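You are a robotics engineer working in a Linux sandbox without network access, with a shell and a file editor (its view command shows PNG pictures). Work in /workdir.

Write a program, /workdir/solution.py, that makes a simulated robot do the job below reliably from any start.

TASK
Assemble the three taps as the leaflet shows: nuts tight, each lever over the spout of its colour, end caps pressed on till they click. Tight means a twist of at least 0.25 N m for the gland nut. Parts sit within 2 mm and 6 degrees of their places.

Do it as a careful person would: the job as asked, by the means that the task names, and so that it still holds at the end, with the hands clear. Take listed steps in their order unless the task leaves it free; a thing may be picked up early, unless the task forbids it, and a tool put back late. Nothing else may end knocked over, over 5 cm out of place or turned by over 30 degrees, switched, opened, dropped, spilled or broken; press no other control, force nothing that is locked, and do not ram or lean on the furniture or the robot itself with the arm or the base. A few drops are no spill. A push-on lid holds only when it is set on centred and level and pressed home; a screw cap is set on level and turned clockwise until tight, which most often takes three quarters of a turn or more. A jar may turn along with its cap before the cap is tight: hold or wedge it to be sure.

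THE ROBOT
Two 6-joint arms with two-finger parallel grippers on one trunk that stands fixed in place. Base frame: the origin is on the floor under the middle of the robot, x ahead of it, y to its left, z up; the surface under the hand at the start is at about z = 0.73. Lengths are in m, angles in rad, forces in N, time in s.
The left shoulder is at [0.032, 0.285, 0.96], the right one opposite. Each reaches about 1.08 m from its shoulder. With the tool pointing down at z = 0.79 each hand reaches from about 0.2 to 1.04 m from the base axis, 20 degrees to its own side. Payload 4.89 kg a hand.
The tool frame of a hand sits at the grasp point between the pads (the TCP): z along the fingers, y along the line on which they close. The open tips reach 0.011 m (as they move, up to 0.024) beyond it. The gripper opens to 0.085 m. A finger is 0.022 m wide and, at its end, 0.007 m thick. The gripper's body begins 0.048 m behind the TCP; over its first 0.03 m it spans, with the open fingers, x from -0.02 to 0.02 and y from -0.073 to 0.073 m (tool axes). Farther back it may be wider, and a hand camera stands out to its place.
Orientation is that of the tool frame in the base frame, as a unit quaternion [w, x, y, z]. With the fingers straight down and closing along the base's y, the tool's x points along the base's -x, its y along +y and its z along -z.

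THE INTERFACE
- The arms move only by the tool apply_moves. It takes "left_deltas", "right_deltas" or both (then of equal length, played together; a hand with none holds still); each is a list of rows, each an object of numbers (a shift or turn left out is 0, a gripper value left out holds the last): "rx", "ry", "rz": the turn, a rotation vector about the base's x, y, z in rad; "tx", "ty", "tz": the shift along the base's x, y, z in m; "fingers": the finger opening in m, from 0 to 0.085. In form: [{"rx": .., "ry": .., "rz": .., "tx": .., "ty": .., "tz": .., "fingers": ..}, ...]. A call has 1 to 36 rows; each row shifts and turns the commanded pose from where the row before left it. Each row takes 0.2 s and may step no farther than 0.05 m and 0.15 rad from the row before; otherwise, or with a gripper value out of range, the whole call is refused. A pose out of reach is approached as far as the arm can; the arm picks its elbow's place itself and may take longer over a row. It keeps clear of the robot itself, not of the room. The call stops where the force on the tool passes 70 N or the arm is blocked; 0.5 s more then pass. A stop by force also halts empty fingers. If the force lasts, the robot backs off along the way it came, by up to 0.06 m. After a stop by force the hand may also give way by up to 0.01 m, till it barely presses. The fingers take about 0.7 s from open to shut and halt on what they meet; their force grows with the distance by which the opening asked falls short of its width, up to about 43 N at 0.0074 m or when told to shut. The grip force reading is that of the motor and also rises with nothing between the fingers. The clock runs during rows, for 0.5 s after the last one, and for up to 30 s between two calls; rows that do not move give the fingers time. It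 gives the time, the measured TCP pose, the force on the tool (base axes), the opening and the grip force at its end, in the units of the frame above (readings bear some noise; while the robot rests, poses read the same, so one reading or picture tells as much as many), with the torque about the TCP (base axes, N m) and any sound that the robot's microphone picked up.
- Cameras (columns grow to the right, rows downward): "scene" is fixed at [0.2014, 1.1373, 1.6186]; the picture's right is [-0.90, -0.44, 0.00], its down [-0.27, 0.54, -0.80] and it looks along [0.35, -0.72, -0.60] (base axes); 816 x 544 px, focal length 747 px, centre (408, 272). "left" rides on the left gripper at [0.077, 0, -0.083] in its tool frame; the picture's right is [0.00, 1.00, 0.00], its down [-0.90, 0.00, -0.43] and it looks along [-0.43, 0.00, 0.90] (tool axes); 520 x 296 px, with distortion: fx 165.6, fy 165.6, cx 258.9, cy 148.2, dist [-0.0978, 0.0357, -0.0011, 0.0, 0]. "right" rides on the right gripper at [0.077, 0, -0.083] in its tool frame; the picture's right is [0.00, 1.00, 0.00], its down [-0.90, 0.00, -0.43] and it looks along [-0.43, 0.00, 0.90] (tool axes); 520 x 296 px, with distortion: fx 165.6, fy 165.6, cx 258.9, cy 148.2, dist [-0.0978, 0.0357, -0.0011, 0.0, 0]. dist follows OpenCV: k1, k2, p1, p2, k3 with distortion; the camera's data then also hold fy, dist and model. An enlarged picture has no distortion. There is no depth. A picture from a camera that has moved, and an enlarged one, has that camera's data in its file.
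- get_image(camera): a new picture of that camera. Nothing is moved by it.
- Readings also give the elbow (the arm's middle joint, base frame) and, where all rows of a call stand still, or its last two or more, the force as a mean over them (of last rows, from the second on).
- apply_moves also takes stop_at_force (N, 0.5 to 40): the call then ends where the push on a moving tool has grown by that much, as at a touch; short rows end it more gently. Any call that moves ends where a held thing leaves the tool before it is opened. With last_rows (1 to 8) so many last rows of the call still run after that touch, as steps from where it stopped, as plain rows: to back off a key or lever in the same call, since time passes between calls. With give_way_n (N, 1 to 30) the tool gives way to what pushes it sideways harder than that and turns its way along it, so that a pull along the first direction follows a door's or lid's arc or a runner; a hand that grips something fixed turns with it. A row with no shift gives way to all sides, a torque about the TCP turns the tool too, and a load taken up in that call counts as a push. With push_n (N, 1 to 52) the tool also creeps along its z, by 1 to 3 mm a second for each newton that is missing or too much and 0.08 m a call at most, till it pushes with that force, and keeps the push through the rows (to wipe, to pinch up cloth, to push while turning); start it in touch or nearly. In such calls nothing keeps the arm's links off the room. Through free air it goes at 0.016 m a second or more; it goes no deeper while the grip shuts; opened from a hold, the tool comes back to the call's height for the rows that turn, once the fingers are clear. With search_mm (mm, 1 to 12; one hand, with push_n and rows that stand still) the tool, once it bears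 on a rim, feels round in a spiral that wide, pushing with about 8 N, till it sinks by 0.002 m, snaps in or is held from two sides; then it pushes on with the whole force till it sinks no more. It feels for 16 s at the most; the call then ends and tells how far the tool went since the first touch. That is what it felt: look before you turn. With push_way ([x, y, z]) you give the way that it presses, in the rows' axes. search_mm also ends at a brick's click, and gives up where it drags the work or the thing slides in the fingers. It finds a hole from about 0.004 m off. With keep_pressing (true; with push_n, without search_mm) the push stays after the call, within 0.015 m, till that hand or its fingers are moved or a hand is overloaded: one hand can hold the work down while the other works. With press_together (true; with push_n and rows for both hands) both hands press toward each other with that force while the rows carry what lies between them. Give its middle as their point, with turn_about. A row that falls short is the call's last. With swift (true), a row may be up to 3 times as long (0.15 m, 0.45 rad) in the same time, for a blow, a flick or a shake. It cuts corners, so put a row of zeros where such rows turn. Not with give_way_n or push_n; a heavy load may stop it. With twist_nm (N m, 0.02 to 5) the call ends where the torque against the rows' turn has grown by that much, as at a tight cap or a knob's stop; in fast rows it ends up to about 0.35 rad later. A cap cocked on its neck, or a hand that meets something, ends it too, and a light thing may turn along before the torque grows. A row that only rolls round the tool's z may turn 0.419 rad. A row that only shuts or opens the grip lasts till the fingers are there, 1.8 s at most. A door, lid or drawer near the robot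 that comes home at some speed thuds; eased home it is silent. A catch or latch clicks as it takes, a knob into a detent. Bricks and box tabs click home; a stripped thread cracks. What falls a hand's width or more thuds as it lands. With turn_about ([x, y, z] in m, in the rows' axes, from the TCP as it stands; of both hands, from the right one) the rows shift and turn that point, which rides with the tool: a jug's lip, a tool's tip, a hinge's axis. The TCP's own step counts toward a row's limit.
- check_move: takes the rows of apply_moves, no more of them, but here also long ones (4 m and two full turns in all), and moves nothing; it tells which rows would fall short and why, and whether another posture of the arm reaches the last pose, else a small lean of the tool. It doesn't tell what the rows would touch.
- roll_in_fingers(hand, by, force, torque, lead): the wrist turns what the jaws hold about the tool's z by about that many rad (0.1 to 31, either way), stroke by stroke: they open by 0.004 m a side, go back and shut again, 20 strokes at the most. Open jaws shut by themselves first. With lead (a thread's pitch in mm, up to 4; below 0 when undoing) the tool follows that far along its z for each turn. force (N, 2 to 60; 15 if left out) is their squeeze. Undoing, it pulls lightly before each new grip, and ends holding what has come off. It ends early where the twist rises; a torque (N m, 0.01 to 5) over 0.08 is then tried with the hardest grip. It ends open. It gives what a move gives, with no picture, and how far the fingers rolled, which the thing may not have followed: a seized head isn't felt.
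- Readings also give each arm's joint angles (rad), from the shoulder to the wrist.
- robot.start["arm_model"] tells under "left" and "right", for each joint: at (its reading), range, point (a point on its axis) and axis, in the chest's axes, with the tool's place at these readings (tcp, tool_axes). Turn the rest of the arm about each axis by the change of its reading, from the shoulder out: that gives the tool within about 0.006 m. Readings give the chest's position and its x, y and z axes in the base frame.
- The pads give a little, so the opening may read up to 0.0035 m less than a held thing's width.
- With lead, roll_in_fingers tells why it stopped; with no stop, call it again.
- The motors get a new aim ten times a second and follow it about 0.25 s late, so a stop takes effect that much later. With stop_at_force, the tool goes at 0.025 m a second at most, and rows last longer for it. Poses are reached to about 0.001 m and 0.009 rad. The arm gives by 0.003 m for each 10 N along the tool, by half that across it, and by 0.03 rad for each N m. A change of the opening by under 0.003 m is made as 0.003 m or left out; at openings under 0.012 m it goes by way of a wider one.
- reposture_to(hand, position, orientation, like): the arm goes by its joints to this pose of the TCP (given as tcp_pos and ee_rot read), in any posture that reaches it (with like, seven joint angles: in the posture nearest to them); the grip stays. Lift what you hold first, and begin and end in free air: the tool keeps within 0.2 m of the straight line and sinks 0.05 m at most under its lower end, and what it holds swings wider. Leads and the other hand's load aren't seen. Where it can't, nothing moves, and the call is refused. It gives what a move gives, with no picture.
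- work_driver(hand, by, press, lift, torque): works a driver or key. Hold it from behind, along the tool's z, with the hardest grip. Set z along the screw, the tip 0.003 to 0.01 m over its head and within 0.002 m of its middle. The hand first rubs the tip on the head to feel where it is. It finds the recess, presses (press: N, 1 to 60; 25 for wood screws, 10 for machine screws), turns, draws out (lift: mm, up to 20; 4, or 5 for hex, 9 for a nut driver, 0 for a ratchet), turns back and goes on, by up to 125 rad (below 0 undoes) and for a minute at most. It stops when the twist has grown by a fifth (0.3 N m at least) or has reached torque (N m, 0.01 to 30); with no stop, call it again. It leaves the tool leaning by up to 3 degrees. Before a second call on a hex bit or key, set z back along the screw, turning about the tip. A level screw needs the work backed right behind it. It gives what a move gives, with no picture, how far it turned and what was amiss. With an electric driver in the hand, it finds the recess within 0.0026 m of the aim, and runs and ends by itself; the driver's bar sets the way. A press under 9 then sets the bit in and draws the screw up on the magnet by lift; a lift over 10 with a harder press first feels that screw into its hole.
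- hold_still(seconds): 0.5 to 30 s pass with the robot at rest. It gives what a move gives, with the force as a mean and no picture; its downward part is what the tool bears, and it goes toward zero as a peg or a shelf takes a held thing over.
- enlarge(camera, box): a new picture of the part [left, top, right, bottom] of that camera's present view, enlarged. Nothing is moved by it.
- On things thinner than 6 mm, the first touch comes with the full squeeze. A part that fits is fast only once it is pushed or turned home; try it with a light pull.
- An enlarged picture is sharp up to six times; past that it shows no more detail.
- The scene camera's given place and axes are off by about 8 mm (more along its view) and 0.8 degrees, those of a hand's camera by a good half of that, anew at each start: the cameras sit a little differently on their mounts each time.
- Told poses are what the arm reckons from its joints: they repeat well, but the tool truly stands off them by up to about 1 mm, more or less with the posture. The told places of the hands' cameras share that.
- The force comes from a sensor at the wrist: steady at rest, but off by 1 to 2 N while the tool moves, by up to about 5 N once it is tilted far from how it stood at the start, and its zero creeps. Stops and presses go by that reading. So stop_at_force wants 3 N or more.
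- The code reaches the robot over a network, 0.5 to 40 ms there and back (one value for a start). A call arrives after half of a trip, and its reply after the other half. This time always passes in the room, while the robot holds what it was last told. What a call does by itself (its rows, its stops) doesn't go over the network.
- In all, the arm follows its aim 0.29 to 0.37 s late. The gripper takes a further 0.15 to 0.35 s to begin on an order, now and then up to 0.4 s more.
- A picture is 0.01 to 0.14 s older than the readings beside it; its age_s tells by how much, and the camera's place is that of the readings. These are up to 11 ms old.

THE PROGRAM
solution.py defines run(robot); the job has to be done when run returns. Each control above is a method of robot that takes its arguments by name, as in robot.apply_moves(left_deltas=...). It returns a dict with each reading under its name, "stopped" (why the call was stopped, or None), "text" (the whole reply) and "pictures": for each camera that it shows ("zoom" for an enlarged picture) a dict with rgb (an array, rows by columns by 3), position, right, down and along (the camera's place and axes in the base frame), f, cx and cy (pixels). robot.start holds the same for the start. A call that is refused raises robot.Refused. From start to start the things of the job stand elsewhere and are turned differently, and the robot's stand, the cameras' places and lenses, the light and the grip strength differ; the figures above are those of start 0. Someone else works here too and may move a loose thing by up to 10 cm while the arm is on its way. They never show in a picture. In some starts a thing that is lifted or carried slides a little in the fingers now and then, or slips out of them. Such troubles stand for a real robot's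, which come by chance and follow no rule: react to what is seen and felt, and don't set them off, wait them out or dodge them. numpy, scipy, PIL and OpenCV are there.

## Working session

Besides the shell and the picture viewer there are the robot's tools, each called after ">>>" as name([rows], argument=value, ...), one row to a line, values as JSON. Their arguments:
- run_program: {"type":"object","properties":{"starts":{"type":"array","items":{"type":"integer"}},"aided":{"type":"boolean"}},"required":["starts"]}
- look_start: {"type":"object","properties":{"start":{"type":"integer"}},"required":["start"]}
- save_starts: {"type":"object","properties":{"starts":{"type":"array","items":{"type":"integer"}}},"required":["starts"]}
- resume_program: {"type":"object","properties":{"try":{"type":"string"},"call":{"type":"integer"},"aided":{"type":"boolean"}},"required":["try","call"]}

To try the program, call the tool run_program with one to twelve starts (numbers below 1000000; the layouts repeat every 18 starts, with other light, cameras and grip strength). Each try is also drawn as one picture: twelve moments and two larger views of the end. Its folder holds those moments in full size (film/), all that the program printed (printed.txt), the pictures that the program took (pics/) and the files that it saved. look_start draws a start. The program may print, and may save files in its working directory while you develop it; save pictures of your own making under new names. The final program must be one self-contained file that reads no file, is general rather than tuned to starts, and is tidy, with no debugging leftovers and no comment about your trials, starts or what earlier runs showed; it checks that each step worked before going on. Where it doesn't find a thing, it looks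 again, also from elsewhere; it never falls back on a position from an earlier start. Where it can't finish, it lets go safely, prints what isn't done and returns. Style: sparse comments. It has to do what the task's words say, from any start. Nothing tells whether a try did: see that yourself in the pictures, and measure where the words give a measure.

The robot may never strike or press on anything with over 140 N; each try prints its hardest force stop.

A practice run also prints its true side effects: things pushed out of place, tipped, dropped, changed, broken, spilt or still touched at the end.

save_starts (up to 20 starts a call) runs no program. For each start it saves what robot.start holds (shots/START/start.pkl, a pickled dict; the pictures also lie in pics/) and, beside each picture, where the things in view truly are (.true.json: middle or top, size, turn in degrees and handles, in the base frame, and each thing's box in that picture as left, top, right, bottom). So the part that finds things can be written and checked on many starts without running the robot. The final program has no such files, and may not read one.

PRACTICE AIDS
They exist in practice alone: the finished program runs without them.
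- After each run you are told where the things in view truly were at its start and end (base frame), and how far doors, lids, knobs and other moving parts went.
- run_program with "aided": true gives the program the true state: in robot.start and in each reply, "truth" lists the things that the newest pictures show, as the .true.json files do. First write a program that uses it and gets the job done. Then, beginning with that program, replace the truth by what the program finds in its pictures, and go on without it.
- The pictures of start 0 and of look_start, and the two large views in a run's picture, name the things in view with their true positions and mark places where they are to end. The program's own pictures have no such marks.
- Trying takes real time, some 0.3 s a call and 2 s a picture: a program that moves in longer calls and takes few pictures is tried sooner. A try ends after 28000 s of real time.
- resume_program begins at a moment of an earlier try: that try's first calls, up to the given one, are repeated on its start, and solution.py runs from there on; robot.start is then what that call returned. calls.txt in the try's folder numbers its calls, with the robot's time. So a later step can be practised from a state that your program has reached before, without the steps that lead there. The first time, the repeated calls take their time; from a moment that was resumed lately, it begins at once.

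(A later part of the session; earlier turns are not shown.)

View /tmp/m.png

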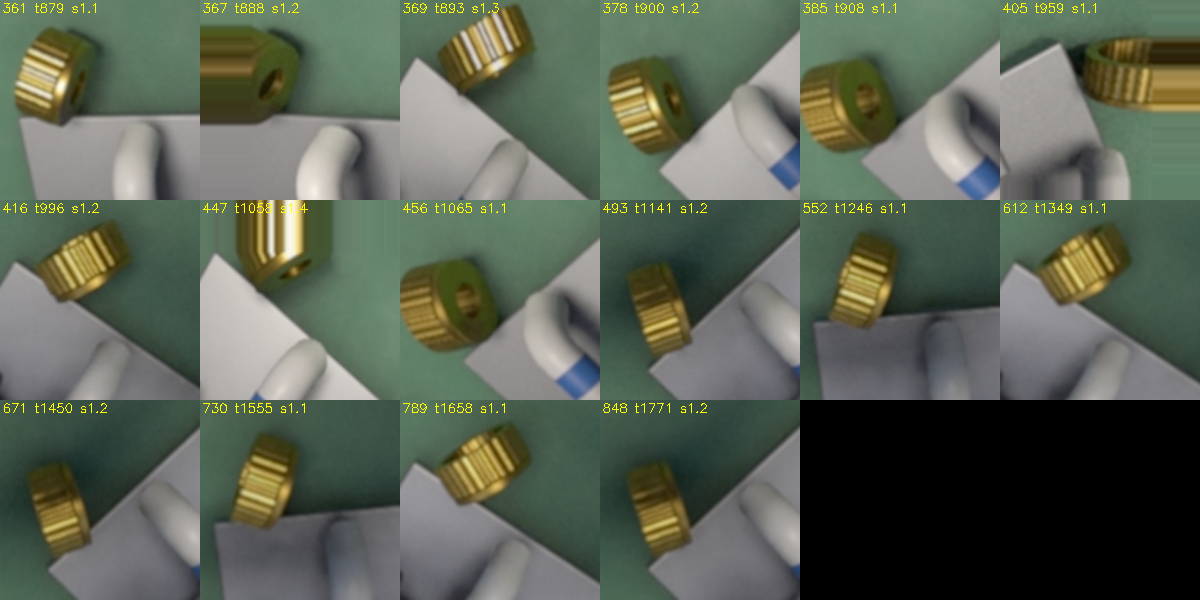

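```bash
cd /workdir; wc -l src/*.py; cat src/35_parts.py
```

```text
   105 src/10_geometry.py
   227 src/20_vision.py
   125 src/30_shapes.py
   387 src/35_parts.py
   248 src/40_arm.py
   339 src/50_bench.py
   668 src/60_job.py
  2099 total


# ---------------------------------------------------------------- the parts

TABLE, MAT_TOP, PLATE_TOP, RIM_TOP = 0.730, 0.7375, 0.7497, 0.8253
PITCH = 0.095
FLIP = turn([math.pi, 0, 0])
ON_SIDE = turn([0, math.pi / 2, 0])


def leanings(*angles):
    return [np.eye(3)] + [turn(angle * DEG * along(k * 45 * DEG)) for angle in angles for k in range(8)]


def headings(axes, count, span=2 * math.pi):
    return [spin(k * span / count) @ axes for k in range(count)]


class Kind:
    """A sort of part, measured in mm.

    width and waist: where the pads hold it; seat: its foot's height over the rim once it is fitted;
    usual: the agreement of a good fit; face: points that show its colour;
    rests and upsets: the common ways for it to lie, and those after a fall.
    """

    def __init__(self, name, shape, width, waist, seat, usual, face, rests=None, upsets=None):
        self.name, self.shape, self.usual, self.keyed = name, shape, usual, rests is not None
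        self.width, self.waist, self.seat, self.face = width * MM, np.array(waist) * MM, seat * MM, np.array(face) * MM
        self.rests = leanings(25) if rests is None else rests
        self.upsets = [FLIP] + headings(ON_SIDE, 16) if upsets is None else upsets
        self.height = shape.points[:, 2].max()
        self.girth = max(self.width, 2 * shape.tubes[:, 1].max(initial=0))
        self.middle = (shape.points.min(0) + shape.points.max(0)) / 2
        self.size = np.linalg.norm(shape.points - self.middle, axis=1).max()

    def hold(self, T):
        """The width between the pads and the point midway between them, for a pose T in the tool's axes."""
        if self.shape is LEVER and abs(T[1, 1]) > 0.7:
            return 0.0655, np.array([0, -0.01935, self.waist.mean()])
        return self.width, self.waist.mean() * UP


KINDS = CARTRIDGES, RINGS, NUTS, COLLARS, LEVERS, CAPS = (
    Kind("cartridge", CARTRIDGE, 15.8, (28.5, 50), -27.3, 0.52, [(0, 0, z) for z in range(44, 64, 3)],
         headings(np.eye(3), 4, math.pi) + headings(turn([0, 92 * DEG, 0]) @ spin(60 * DEG), 48), []),
    Kind("sealing ring", RING, 28.5, (0, 7.5), 0, 0.74, arc(12, 7.6), upsets=headings(ON_SIDE, 8, math.pi)),
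    Kind("gland nut", NUT, 43, (1, 19), -7, 0.8, arc(15, 19.8)),
    Kind("collar", COLLAR, 38, (0, 8), 12.5, 0.7, arc(11.7, 11)),
    Kind("lever", LEVER, 27, (0, 13), 24.7, 0.78, [(x, y, 4) for x in (-5.5, 0, 5.5) for y in range(-45, 10, 5)],
         headings(np.eye(3), 48), headings(ON_SIDE, 48)),
    Kind("end cap", CAP, 19.4, (0, 9), 38.5, 0.9, arc(4, 10.8), upsets=[FLIP]))
STACKS = list(itertools.accumulate(KINDS, lambda stack, kind: stack.under(kind.shape, kind.seat), initial=HOUSING))


class Part:
    """A loose part as the views show it."""

    def __init__(self, kind, T, views):
        self.kind, self.T = kind, T
        self.score = agreement(kind.shape, T, views) / kind.usual
        rolling = self.sideways and not kind.keyed
        face = colours(views, self.core() + 0.45 * kind.width * UP if rolling else carry(T, kind.face))
        around = colours(views, self.middle + arc(kind.size / MM + 6, 0) * MM)
        self.tint = tint(np.median(face, 0))
        self.shade = np.median(face.max(1)) / np.median(around.max(1))
        self.mottle = np.percentile(np.abs(tint(face) - self.tint).sum(1), 60)
        self.warmth = max(np.percentile(warmth(face), [20, 80]), key=abs)

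    @property
    def middle(self):
        return carry(self.T, self.kind.middle)

    @property
    def tilt(self):
        return between(self.T[:3, 2], UP)

    @property
    def sideways(self):
        return abs(self.T[2, 2]) < 0.5

    @property
    def colour(self):
        return "orange" if self.warmth > 0.19 else "blue" if self.warmth < -0.17 else "white"

    def looks_right(self):
        brass, green, sure = brassy(self.tint), greenish(self.tint, 0.06), self.score > 0.85
        if self.kind is LEVERS:
            return (self.mottle < 0.15 or sure) and not green
        if self.kind in (CARTRIDGES, NUTS):
            return brass
        if self.kind is COLLARS and sure or self.kind is CAPS and self.sideways and self.score > 0.75:
            return not brass  # chrome may mirror the mat
        return not brass and not green and (self.kind is not RINGS or self.shade < 0.8)

    def core(self):
        ends = [[0, 0, 0.007], [0, -0.045, 0.007]] if self.kind is LEVERS else [[0, 0, 0], [0, 0, self.kind.height]]
        return carry(self.T, np.linspace(*ends, 8))

    def shown_by(self, views):
        core = self.core()
        return [view for view in views
                if view.shows(view.pixel(core), 45).all() and unhidden(core, view.eye, view.hiders).all()]

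    def overlaps(self, other):
        gaps = np.linalg.norm(self.core()[:, None, :2] - other.core()[:, :2], axis=2)
        return gaps.min() < 0.35 * (self.kind.girth + other.kind.girth)


def colours(views, points):
    return np.vstack([view.sample(view.pixel(points)[None])[0] for view in views]) + 2


def shine(view, middle):
    """How much brighter the top of a cap on its side is than all round it."""
    top = np.percentile(colours([view], middle + np.vstack([arc(r, 6) for r in (1, 3, 5, 7)]) * MM).max(1), 95)
    return (top - np.percentile(colours([view], middle + arc(19, -6) * MM).max(1), 85)) / (top + 10)


def tint(colour):
    """The shares of red, green and blue."""
    return colour / colour.sum(-1, keepdims=True)


def warmth(colour):
    return tint(colour) @ [1, 0, -1]


def greenish(colour, by=0.045):
    return tint(colour)[..., 1] - tint(colour)[..., ::2].max(-1) > by


def brassy(colour):
    return (warmth(colour) > 0.1) & (tint(colour) @ [0, 1, -1] > 0.06)


# ---------------------------------------------------------------- searching from above

STEP = 1.4 * MM


def stencil(shape, T):
    """The shape's edges from above, in layers: the height and the kernel of each."""
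    points, ways = shape.edges(T, 0.35 * UP)
    flat = np.linalg.norm(ways[:, :2], axis=1) > 0.7
    points, ways = points[flat], ways[flat]
    weights = doubled(ways[:, 1::-1] * [1, -1] / np.linalg.norm(ways[:, :2], axis=1)[:, None]) / len(points)
    layer = (points[:, 2].max() - points[:, 2]) // (0.016 if np.ptp(points[:, 2]) > 0.04 else 1)
    half = math.ceil(np.abs(points[:, :2]).max() / STEP) + 1
    layers = []
    for inside in (layer == k for k in set(layer)):
        kernel = np.zeros((2 * half + 1,) * 2, np.complex64)
        np.add.at(kernel, tuple(np.rint(points[inside, 1::-1].T / STEP).astype(int) + half), weights[inside])
        layers.append((points[inside, 2].mean(), np.dstack([kernel.real, -kernel.imag])))
    return T, layers


@functools.cache
def stencils(kind, upset):
    poses = [pose(-axes @ kind.middle * [1, 1, 0] - (kind.shape.points @ axes[2]).min() * UP, axes)
             for axes in (kind.upsets if upset else kind.rests)]
    return [stencil(kind.shape, T) for T in poses]


class Plan:
    """A view redrawn as if from straight above."""

    def __init__(self, view):
        self.view, self.fields = view, {}
        corners = view.on_level(view.size * np.array([[0, 0], [1, 0], [0, 1], [1, 1]]), MAT_TOP)[:, :2]
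        middle = view.on_level(view.size / 2, MAT_TOP)[:2]
        corners = np.clip(corners, middle - 0.3, middle + 0.3)
        self.grid = np.dstack(np.meshgrid(*(np.arange(a, b, STEP) for a, b in zip(corners.min(0), corners.max(0)))))

    def image(self, z):
        uv = self.view.pixel(np.dstack([self.grid, np.full(self.grid.shape[:2], z)]))
        return self.view.sample(uv), self.view.shows(uv)

    def field(self, z):
        level = round(z / 0.004)
        if level not in self.fields:
            image, valid = self.image(level * 0.004)
            field = edge_field(image, valid) * valid
            self.fields[level] = np.dstack([field.real, field.imag])
        return self.fields[level]

    def green(self):
        """The points that the mat covers."""
        image, valid = self.image(MAT_TOP)
        mask = (valid & greenish(cv2.blur(image, (3, 3)) + 4)).astype(np.uint8)
        mask = cv2.morphologyEx(mask, cv2.MORPH_OPEN, np.ones((13, 13)))
        _, labels, stats, _ = cv2.connectedComponentsWithStats(mask)
        return self.grid[(mask > 0) & (stats[labels, cv2.CC_STAT_AREA] > 0.15 * mask.sum())]

    def contrast(self, z, size):
        """How far things of about this radius stand out from their surroundings, which a straight edge does not."""
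        image = np.clip(self.image(z)[0], 0, 255).astype(np.uint8)
        usual = cv2.medianBlur(image, 4 * round(size / STEP) + 1).astype(np.float32)
        return np.abs(image - usual).max(2) / (np.maximum(image, usual).max(2) + 10)

    def patches(self, mask, least, most, allowed):
        """The middles of the mask's compact patches, for a range of areas in square mm."""
        _, _, stats, middles = cv2.connectedComponentsWithStats(mask.astype(np.uint8))
        areas, lengths = stats[:, cv2.CC_STAT_AREA] * (STEP / MM) ** 2, stats[:, 2:4].max(1) * STEP / MM
        fitting = (areas > least) & (areas < most) & (lengths ** 2 < 6 * areas)
        cells = [(round(v), round(u)) for u, v in middles[fitting]]
        return [self.grid[cell] for cell in cells if allowed[cell]]

    def spindles(self, floor, allowed):
        """Poses of standing cartridges, one under each small patch of brass."""
        image, valid = self.image(floor + 0.054)
        mask = valid & brassy(cv2.blur(image, (3, 3)) + 2)
        return [pose([*place, floor]) for place in self.patches(mask, 80, 900, allowed)]

    def glints(self, floor, allowed):
        """Poses of caps on their sides, which mirror the floor and so show only as small bright patches."""
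        image, valid = self.image(floor + 0.016)
        mask = valid & (self.contrast(floor + 0.016, CAPS.size) > 0.2) & ~greenish(image + 2)
        places = self.patches(mask, 50, 400, allowed)
        return [pose(np.r_[place, floor] - ON_SIDE @ CAPS.middle, ON_SIDE) for place in places]

    def peaks(self, patterns, floor, count, allowed=True):
        """The likeliest poses of a shape that lies on the floor as one of the stencils shows it."""
        best, which = np.full(self.grid.shape[:2], -1, np.float32), np.zeros(self.grid.shape[:2], int)
        for index, (_, layers) in enumerate(patterns if np.any(allowed) else []):
            heat = 0
            for height, kernel in layers:
                padded = cv2.copyMakeBorder(self.field(floor + height), *[len(kernel) // 2] * 4, cv2.BORDER_CONSTANT)
                heat = heat + cv2.matchTemplate(padded, kernel, cv2.TM_CCORR)
            which[heat > best] = index
            best = np.maximum(best, heat)
        found, best = [], best * allowed
        while len(found) < count and best.max() > 0.17:
            at = np.unravel_index(best.argmax(), best.shape)
            found.append(shifted(patterns[which[at]][0], np.r_[self.grid[at], floor]))
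            cv2.circle(best, (int(at[1]), int(at[0])), round(0.016 / STEP), -1, -1)
        return found


class Mat:
    """The mat's rectangle, whose x axis runs across it away from the robot, and the bar on it."""

    def __init__(self, points):
        self.bar = None
        self.fit(points)

    def fit(self, points):
        centre, _, angle = cv2.minAreaRect(points.astype(np.float32))
        self.T = pose([*centre, MAT_TOP], spin(wrapped(angle * DEG, math.pi / 2)))
        self.half = np.abs((points - centre) @ self.T[:2, :2]).max(0)

    def local(self, points):
        return (points[..., :2] - self.T[:2, 3]) @ self.T[:2, :2]

    def beyond(self, points):
        """How far the points lie outside the mat."""
        return (np.abs(self.local(points)) - self.half).max(-1)

    def floor(self, points):
        level = np.where(self.beyond(points) < 0.002, MAT_TOP, TABLE)
        if self.bar is not None:
            local = (points[..., :2] - self.bar[:2, 3]) @ self.bar[:2, :2]
            level = np.where(((local > PLATE[:2, 0]) & (local < PLATE[:2, 1])).all(-1), PLATE_TOP, level)
        return level

    def steps(self, point, radius):
        """The edges of the mat and the plate off which a part here may hang: the way over each and the level beyond."""
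        slabs = [(self.T, self.half, TABLE)]
        if self.bar is not None:
            slabs.append((self.bar @ pose(PLATE.mean(1)), np.ptp(PLATE[:2], axis=1) / 2, MAT_TOP))
        for T, half, below in slabs:
            local = carry(inverse(T), point)[:2]
            beyond = np.abs(local) - half
            for axis in np.flatnonzero((beyond > -0.008) & (beyond.max() < radius + 0.004)):
                yield T[:3, axis] * np.sign(local[axis]), below

    def rests(self, kind, T):
        """The poses like T in which a part can lie there: level, or sloping off an edge."""
        middle = carry(T, kind.middle)
        if abs(T[2, 2]) > 0.5:
            T = turned(T, aligning(T[:3, 2], UP * np.sign(T[2, 2])), middle)
        low = carry(T, kind.shape.points)[:, 2].min()
        poses = [shifted(T, (self.floor(middle) - low) * UP)]
        for outward, floor in self.steps(middle, kind.size) if kind is not CARTRIDGES or T[2, 2] < 0.5 else []:
            for slope in (9, 16, 23, 30):
                sloping = turned(T, turn(np.cross(UP, outward) * slope * DEG), middle)
                poses.append(shifted(sloping, (floor - carry(sloping, kind.shape.points)[:, 2].min()) * UP))
        return poses


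def turnings(kind, T, flips=True):
    """The pose, and those that look much like it from above."""
    middle = carry(T, kind.middle)
    if kind is CARTRIDGES:
        return [T @ pose(axes=axes) for axes in headings(np.eye(3), 12, math.pi)]
    if kind is CAPS and abs(T[2, 2]) < 0.5:
        return [turned(T, axes, middle) for axes in headings(np.eye(3), 24)]
    if flips and kind not in (RINGS, LEVERS) or abs(T[2, 2]) < 0.5:
        return [T, turned(T, turn(math.pi * T[:3, 1]), middle)]
    return [T]


def spot(view, bench):
    """The parts still needed that the view may show; those that fell may also lie on the bar's plate."""
    plan, parts = Plan(view), []
    for kind in filter(bench.needed, KINDS):
        fallen = kind in bench.fallen
        for floor in [MAT_TOP - 0.002] + [PLATE_TOP] * fallen:
            allowed = bench.vacant(plan.grid, floor, kind.height, view.eye)
            peaks = plan.peaks(stencils(kind, False), floor, 8, allowed)
            if kind is CARTRIDGES:
                peaks += plan.spindles(floor, allowed)
            elif fallen:
                marked = cv2.blur(plan.contrast(floor + 0.01, kind.size), (round(kind.size / STEP),) * 2) > 0.1
                peaks += plan.peaks(stencils(kind, True), floor, 8, allowed & marked)
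            for peak in peaks:
                if Part(kind, peak, [view]).looks_right():
                    guesses = [rest for T in turnings(kind, peak, fallen) for rest in bench.mat.rests(kind, T)]
                    play = [0.01, 0.01, 0.002, 0.02, 0.02, 0.1] if peak[2, 2] > 0.5 else [0.004] * 3 + [0.05] * 3
                    parts.append(Part(kind, locate(kind.shape, guesses, [view], 5 * MM, play, 2)[0], [view]))
            for glint in plan.glints(floor, allowed) if kind is CAPS and fallen else []:
                parts.append(Part(kind, bench.mat.rests(kind, glint)[0], [view]))
                parts[-1].score = 0.54 + 0.4 * shine(view, parts[-1].middle)
    return [part for part in parts if part.score > 0.6 and bench.allows(part)]


def cross_checked(part, views):
    """Many edges pass for a small part on its side, so that counts by what all the views of it agree on."""
    views = part.shown_by(views)
    if views:
        T, _ = locate(part.kind.shape, [part.T], views, 3 * MM, [0.003] * 3 + [0.05] * 3)
        part = Part(part.kind, T, views)
    part.score *= 0.85 if len(views) > 1 else 0.7
    return part


def measure(part, views, bench):
    """The part as these close views show it, or None if they do not."""
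    kind = part.kind
    guesses = [rest for T in turnings(kind, part.T) for rest in bench.mat.rests(kind, T)]
    if kind is not CARTRIDGES:
        guesses += [turned(guesses[0], axes, part.middle) for axes in leanings(15)[1:]]
    elif part.tilt > 45 * DEG:
        guesses += [turned(T, spin(angle), part.middle) for T in guesses[::3] for angle in (-0.4, -0.2, 0.2, 0.4)]
    T, _ = locate(kind.shape, guesses + [part.T], views, 0.014, [0.02, 0.02, 0.003, 0.15, 0.15, 0.2], 6)
    if abs(T[2, 2]) > math.cos(4 * DEG):
        level = turned(T, aligning(T[:3, 2], UP * np.sign(T[2, 2])), carry(T, kind.middle))
        T = refine(kind.shape, level, views, [0.02, 0.02, 0.003, 1e-4, 1e-4, 0.2], level)
    seen = Part(kind, T, views)
    expected = part.score > 0.8 and apart(seen.middle, part.middle) < 0.002
    least = 0.45 if expected or kind is CAPS and seen.sideways else 0.58
    agreed = min(agreement(kind.shape, T, [view]) for view in views) > 0.78 * least * kind.usual
    return seen if agreed and seen.score > least and bench.allows(seen) else None


def centred(kind, T):
    """A part's pose in the tool's axes, once the pads have drawn it square between them."""
    waist = carry(T, kind.hold(T)[1])
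    T = turned(T, aligning(T[:3, 2], T[:3, 2] * [1, 0, 1]), waist)
    if kind is LEVERS:
        across = T[:3, np.abs(T[1, :2]).argmax()]
        T = turned(T, aligning(across, across * [0, 1, 0]), waist)
    elif not kind.keyed:
        T = pose(T[:3, 3], frame(np.array([0.0, 1.0, 0.0]), T[:3, 2]))
    return shifted(T, [0, -waist[1], 0])


def measure_held(kind, held, opening, view):
    """The held part's pose in the tool's axes and its agreement; it may have slid or swung since."""
    shape, tool = oval_ring(opening) if kind is RINGS else kind.shape, view.tool
    play = [0.01, 0.01, 0.0008, 0.02, 0.02, 0.05]
    fits = [locate(shape, [tool @ held], [view], reach, play) for reach in (0, 0.002, 0.008)]
    T, score = max(fits, key=lambda fit: fit[1])
    waist = carry(held, kind.hold(held)[1])
    others = [tool @ shifted(turned(held, turn([0, swing * DEG, 0]), waist), slip * MM * UP)
              for swing in (0, 5, -5, 10, -10, 17, -17, 26, -26) for slip in (0, 2.5, -2.5, 5, 8)]
    other, other_score = locate(shape, others[1:], [view], 0.012, play, 6)
    if other_score > score + 0.04:
        T, score = other, other_score
    return inverse(tool) @ T, score


def rough_mat(picture):
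    """The mat as the scene camera shows it."""
    plan = Plan(View(picture, np.zeros(6)))
    plan.grid = np.dstack(np.meshgrid(np.arange(0.3, 1.25, STEP), np.arange(-0.95, 0.95, STEP)))
    return Mat(plan.green())
```

```bash
cd /workdir; cat /tmp/v301.py; cat dev/util.py; cat dev/trace.py; cat dev/build.sh; cat dev/mkresume.py
```

```text
import sys; sys.path.insert(0,'/workdir/dev')
from util import *
P=np.array([0.677,0.133,0.752])
calls={int(l.split()[0]):float(l.split()[1]) for l in open('/workdir/runs/043_start301/calls.txt') if l[0].isdigit()}
ims=[]
for f in sorted(glob.glob('/workdir/runs/043_start301/pics/*zoom.png'),key=lambda f:int(f.split('/')[-1].split('_')[0])):
    n=int(f.split('/')[-1].split('_')[0])
    if not 750<calls.get(n,0)<2010: continue
    v=loadview(f,np.array([3.7,.3,2.8,5.6,-2.9,1.6])*1e-3)
    uv=v.pixel(P)
    if v.shows(uv,25):
        s=v.scale(P); h=int(0.05*s)
        im=cv2.getRectSubPix(v.rgb,(2*h,2*h),tuple(map(float,uv)))
        ims.append(label(gam(cv2.resize(im,(200,200),interpolation=cv2.INTER_CUBIC)),'%d t%.0f s%.1f'%(n,calls[n],s/1000)))
print(len(ims)); msheet(ims[:24],6)
import sys,pickle,json,glob,time; sys.path.insert(0,'/workdir/dev')
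from lib import *
from PIL import Image
np.set_printoptions(precision=2,suppress=True,linewidth=160,legacy='1.25')
def revive(d):
    v=View.__new__(View); v.__dict__=dict(d); v.rgb=v.rgb.astype(np.float32); v.smooth=cv2.GaussianBlur(v.rgb,(0,0),0.8); v.fields={}; return v
def loadview(f,mount=np.zeros(6)):
    d=json.load(open(f[:-4]+'.json')); d['rgb']=np.array(Image.open(f).convert('RGB')); return View(d,mount)
def gam(im,g=0.7): return (255*(np.clip(im,0,255)/255.)**g).astype(np.uint8)
def overlay(v,items,scale=1,crop=None):
    im=gam(cv2.resize(v.rgb,None,fx=scale,fy=scale,interpolation=cv2.INTER_CUBIC))
    for sh,T in items:
        for u in (v.trace(sh,T)[1]+.5)*scale-.5:
            x,y=int(round(u[0])),int(round(u[1])); im[y:y+1+(scale>1.2),x:x+1+(scale>1.2)]=(255,0,0)
    if crop:
        c=int(np.clip(v.pixel(items[0][1][:3,3])[0]*scale,crop*scale/2,im.shape[1]-crop*scale/2)); im=im[:,c-int(crop*scale/2):c+int(crop*scale/2)]
    return im
def msheet(ims,cols,out='/tmp/m.png'):
    h=max(i.shape[0] for i in ims); w=max(i.shape[1] for i in ims)
    W=np.zeros((h*((len(ims)+cols-1)//cols),w*cols,3),np.uint8)
    for k,i in enumerate(ims): W[k//cols*h:k//cols*h+i.shape[0],k%cols*w:k%cols*w+i.shape[1]]=i
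    Image.fromarray(W).save(out)
def tilts(T,amounts=(12,24)):
    return [T]+[pose(T[:3,3],turn(a*DEG*along(k*math.pi/4))@T[:3,:3]) for a in amounts for k in range(8)]
def mkshape(d):
    s=Shape.__new__(Shape); s.__dict__=d; return s
def loadlog_old(f):
    out=[]
    for t,s,T,vs in pickle.load(open(f,'rb')):
        vs=[revive(v) for v in vs]
        for v in vs: v.hiders=[(mkshape(h),p) for h,p in v.hiders]
        out.append((t,mkshape(s),T,vs))
    return out
def label(im,t):
    im=np.ascontiguousarray(im); cv2.putText(im,t,(2,12),0,.42,(255,255,0)); return im
def loadlog(f,want=lambda t:True):
    out=[]
    with open(f,'rb') as h:
        while True:
            try: t,s,T,vs=pickle.load(h)
            except EOFError: break
            if not want(t): continue
            vs=[revive(v) for v in vs]
            for v in vs: v.hiders=[(mkshape(h_),p) for h_,p in v.hiders]
            out.append((t,mkshape(s),T,vs))
    return out


# ---- dev tracing
import pickle, time, traceback
np.set_printoptions(precision=1, suppress=True, linewidth=200, legacy='1.25')
LOG = []; JOB = []; T0 = time.time()
def dbg(*a):
    with open('trace.txt', 'a') as f: print('%6.0f' % (JOB[0].arms[0].readings['clock'] if JOB else 0), *a, file=f)
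def keep(tag, shape, T, views):
    with open('log.pkl', 'ab') as f:
        pickle.dump((tag, shape.__dict__, T, [{**v.__dict__, 'smooth': None, 'fields': {}, 'rgb': v.rgb.astype(np.uint8), 'hiders': [(h.__dict__, p) for h, p in v.hiders]} for v in views]), f)
def pp(p): return '%s %s tilt%.0f yaw%.0f s%.2f w%.2f sh%.2f' % (p.kind.name, p.middle * 1000, p.tilt / DEG, heading(p.T[:3, 0]) / DEG, p.score, p.warmth, p.shade)
def wrap(owner, name, after=None, before=None):
    f = owner[name] if isinstance(owner, dict) else getattr(owner, name)
    def g(*a, **k):
        if before: before(*a, **k)
        r = f(*a, **k)
        if after: after(r, *a, **k)
        return r
    if isinstance(owner, dict): owner[name] = g
    else: setattr(owner, name, g)
G = globals(); LAST = {}
wrap(G, 'locate', lambda r, shape, guesses, views, *a: LAST.update(r=r, shape=shape, guess=guesses[0], views=views))
def last(tag):
    keep(tag, LAST['shape'], LAST['r'][0], LAST['views']); o = inverse(LAST['guess']) @ LAST['r'][0]
    return 'off %s rot %s score %.2f' % (o[:3, 3] * 1000, turn_vector(o) / DEG, LAST['r'][1])
wrap(Job, '__init__', lambda r, s, robot: JOB.append(s))
wrap(Job, 'calibrate', lambda r, s, arm, marks: dbg('calibrated', arm.side, arm.mount * 1000, r.ravel() * 1000))
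def _notes(r, s, views):
    dbg('parts:', len(s.parts), 'mat', s.mat.T[:2, 3] * 1000, s.mat.half * 2000, 'leaflet', np.array(s.leaflet_span) * 1000)
    for p in sorted(s.parts, key=lambda p: KINDS.index(p.kind)): dbg('    ', pp(p))
wrap(Bench, 'note_parts', _notes)
wrap(Bench, 'find_bar', lambda r, s, views: dbg('find_bar', r, s.taps and (s.bar[:3, 3] * 1000, round(heading(s.bar[:3, 0]) / DEG, 1))))
wrap(Bench, 'read_colours', lambda r, s, views: dbg('colours', s.colours, s.bands(np.array([T[:3, 3] for T in s.taps]), views) * 100, s.bands(np.array([T[:3, 3] for T in s.taps])[::-1], views) * 100, 'taps', np.array([T[:3, 3] for T in s.taps]).ravel() * 1000))
def _measure(r, part, views, bench):
    T = r.T if r else LAST['r'][0]; keep('measure ' + part.kind.name + ('' if r else ' FAIL'), part.kind.shape, T, views)
    dbg('  measured', pp(r or Part(part.kind, T, views)), [round(float(agreement(part.kind.shape, T, [v])), 2) for v in views], 'moved %.1f' % (apart(T[:3, 3], part.T[:3, 3]) * 1000), '' if r else 'FAIL')
wrap(G, 'measure', _measure)
def _held(r, kind, held, opening, view):
    keep('held ' + kind.name, oval_ring(opening) if kind is RINGS else kind.shape, view.tool @ r[0], [view])
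    dbg('  held', r[0][:3, 3] * 1000, 'd', (r[0] - held)[:3, 3] * 1000, 'tilt %.1f' % (between(r[0][:3, 2], -UP) / DEG), 'score %.2f' % r[1])
wrap(G, 'measure_held', _held)
wrap(Job, 'mount', before=lambda s, i, p: dbg('MOUNT', KINDS[s.bench.stages[i]].name, i, 'perched' if p else '', 'real %.0f cpu %.0f' % (time.time() - T0, time.process_time())))
wrap(Job, 'pick', before=lambda s, arm, part, g, *a: dbg('  pick', arm.side, 'facing %.0f pitch %.0f open %.0f cost %.2f' % (facing_of(g.tool) / DEG, g.pitch / DEG, g.opening * 1000, g.cost)))
wrap(Job, 'set_down', lambda r, s, arm, tool, *a: dbg('  set down', arm.side, pp(s.bench.parts[-1])))
wrap(Job, 'sight_tap', lambda r, s, i, tool: dbg('  tap', r, last('tap')))
def _on_tap(r, s, i, views):
    for v in views: v.hiders.append((STACKS[s.bench.stages[i]], s.bench.taps[i]))
    k = KINDS[s.bench.stages[i]]; T = r.T if r else LAST['r'][0]; keep('seated ' + k.name + ('' if r else ' FAIL'), k.shape, T, views)
    o = inverse(s.bench.taps[i] @ pose(k.seat * UP)) @ T
    dbg('  seated' if r else '  seated FAIL', len(views), 'off', o[:3, 3] * 1000, 'rot', turn_vector(o) / DEG, 's%.2f' % Part(k, T, views).score, 'through %.2f' % LAST.pop('through', -9))
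wrap(G, 'showing_through', lambda r, *a: LAST.update(through=r))
wrap(Job, 'on_tap', _on_tap)
wrap(Job, 'recover', before=lambda s, t, *a: dbg('TROUBLE', repr(t), '' if isinstance(t, Trouble) else ''.join(traceback.format_exception(t))))
wrap(Job, 'slide_bar', lambda r, s, shift: dbg('slid bar', shift * 1000, s.bench.bar[:3, 3] * 1000))
wrap(Job, 'carry_low', lambda r, s, arm, goal: dbg('  low', arm.tool[:3, 3] * 1000, 'short %.0f' % (apart(arm.tool[:3, 3], goal[:3, 3]) * 1000)))
wrap(Job, 'unload', lambda r, s, arm: dbg('  unloaded', r * 1000))
wrap(Job, 'search', before=lambda s, p, a: dbg('SEARCH', p * 1000, a))
wrap(Job, 'finish', before=lambda s: dbg('FINISH', s.bench.stages, 'real %.0f cpu %.0f' % (time.time() - T0, time.process_time())))
_survey = Job.survey
def survey_(s):
    dbg('SURVEY', s.surveys)
    try: _survey(s)
    except Exception as e: dbg('SURVEY FAILED', ''.join(traceback.format_exception(e))); raise
Job.survey = survey_
def _call(r, arm, control, **k):
    opts = {a: b for a, b in k.items() if not a.endswith('deltas') and a != 'hand'}
    rows = k.get(arm.side + '_deltas', [])
    extra = [l for l in r['text'].split('\n') if l and not l.startswith(('left_', 'right_', 'chest', 'clock', 'left joints', 'right joints'))]
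    if opts or extra or (len(rows) == 1 and list(rows[0]) == ['fingers']):
        s = JOB[0]; foot = ''
        if arm.load and s.bench.taps:
            p = (arm.tool @ arm.load.T)[:3, 3]; t = min(s.bench.taps, key=lambda T: apart(T[:3, 3], p))
            foot = 'foot %s' % ((p - t[:3, 3]) * 1000) if apart(t[:3, 3], p) < 0.02 else 'z %.1f' % (p[2] * 1000)
        else: foot = 'tcp %s' % (arm.tool[:3, 3] * 1000)
        opts.pop('push_way', None)
        dbg('   ', opts or (rows[0] if len(rows) == 1 else 'move'), foot, 'F', arm.reading('wrist_force'), 'o %.1f g %.0f' % (arm.opening * 1000, arm.reading('gripper_force')), [e.replace('the force on the tool changed by as much as was asked; the commanded pose now lies on the row\'s line, as far along as the tool got', 'touch')[:150] for e in extra] or '')
wrap(Arm, 'call', _call)
wrap(Job, 'drag', lambda r, s, part, e: dbg('  dragged', pp(r)), before=lambda s, part, e: dbg('  DRAG', e.arm.side, pp(part), 'z', e.grasp.tool[:3, 2] * 100, 'facing %.0f' % (facing_of(e.grasp.tool) / DEG), 'shift', (e.release - e.grasp.tool)[:3, 3] * 1000))
#!/bin/bash
# build.sh [extra dev files...] : concatenates src (+ extras) into solution.py
cd /workdir; cat src/*.py > dev/lib.py; cat dev/lib.py "$@" > solution.py; python3 -m py_compile solution.py
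"""mkresume.py RUN 'stages' [x y ...]: builds solution.py that goes on from a resumed moment (dev only)"""
import sys,re,subprocess
run,stages=sys.argv[1:3]; pts=[float(x) for x in sys.argv[3:]]
tr=open(f'/workdir/runs/{run}/trace.txt').read()
num=lambda s:[float(x)*1e-3 for x in s.split()]
m={}
for side,a,b in re.findall(r'calibrated (\w+) \[(.*?)\] \[(.*?)\]',tr): m[side]=(num(a),num(b))
mat=re.findall(r'mat \[(.*?)\] \[(.*?)\] leaflet \[(.*?)\]',tr)[-1]
col=re.findall(r"(?:find_bar True|colours) .*?(\['.*?'\])",tr)[0]
tp=re.findall(r"colours .* taps \[(.*?)\]",tr)
if tp and 'slid bar' not in tr: m['left']=(m['left'][0],num(tp[0]))
open('/tmp/resume.py','w').write(f'''

def run(robot):
    mat = Mat(np.array([[0, 0], [1, 1], [0, 1.]])); mat.T = pose([*{num(mat[0])}, MAT_TOP]); mat.half = np.array({num(mat[1])}) / 2
    G['rough_mat'] = lambda p: mat
    robot.start['pictures']['scene'] = None
    for cam in ('left', 'right'): robot.start['pictures'][cam] = robot.get_image(camera=cam)['pictures'][cam]
    job = Job(robot); b = job.bench
    b.leaflet_span = {num(mat[2])}; b.colours = {col}; b.stages = {stages}
    b.set_taps(np.reshape({m['left'][1]}, (3, 3)))
    for arm, mount in zip(job.arms, ({m['left'][0]}, {m['right'][0]})):
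        arm.mount[:] = mount; arm.calibrated = True; arm.parked = arm.tool[0, 3] < 0.45
    b.fallen = {{KINDS[min(b.stages)]}}; job.surveys = 1
    pts = np.reshape({pts}, (-1, 2))
    def survey():
        del job.survey
        for p in pts: job.search(np.r_[p, MAT_TOP], 0)
        if not len(pts): job.survey()
    job.survey = survey
    try: job.assemble()
    finally: job.finish()
''')
subprocess.run(['/workdir/dev/build.sh','dev/trace.py','/tmp/resume.py'])
```

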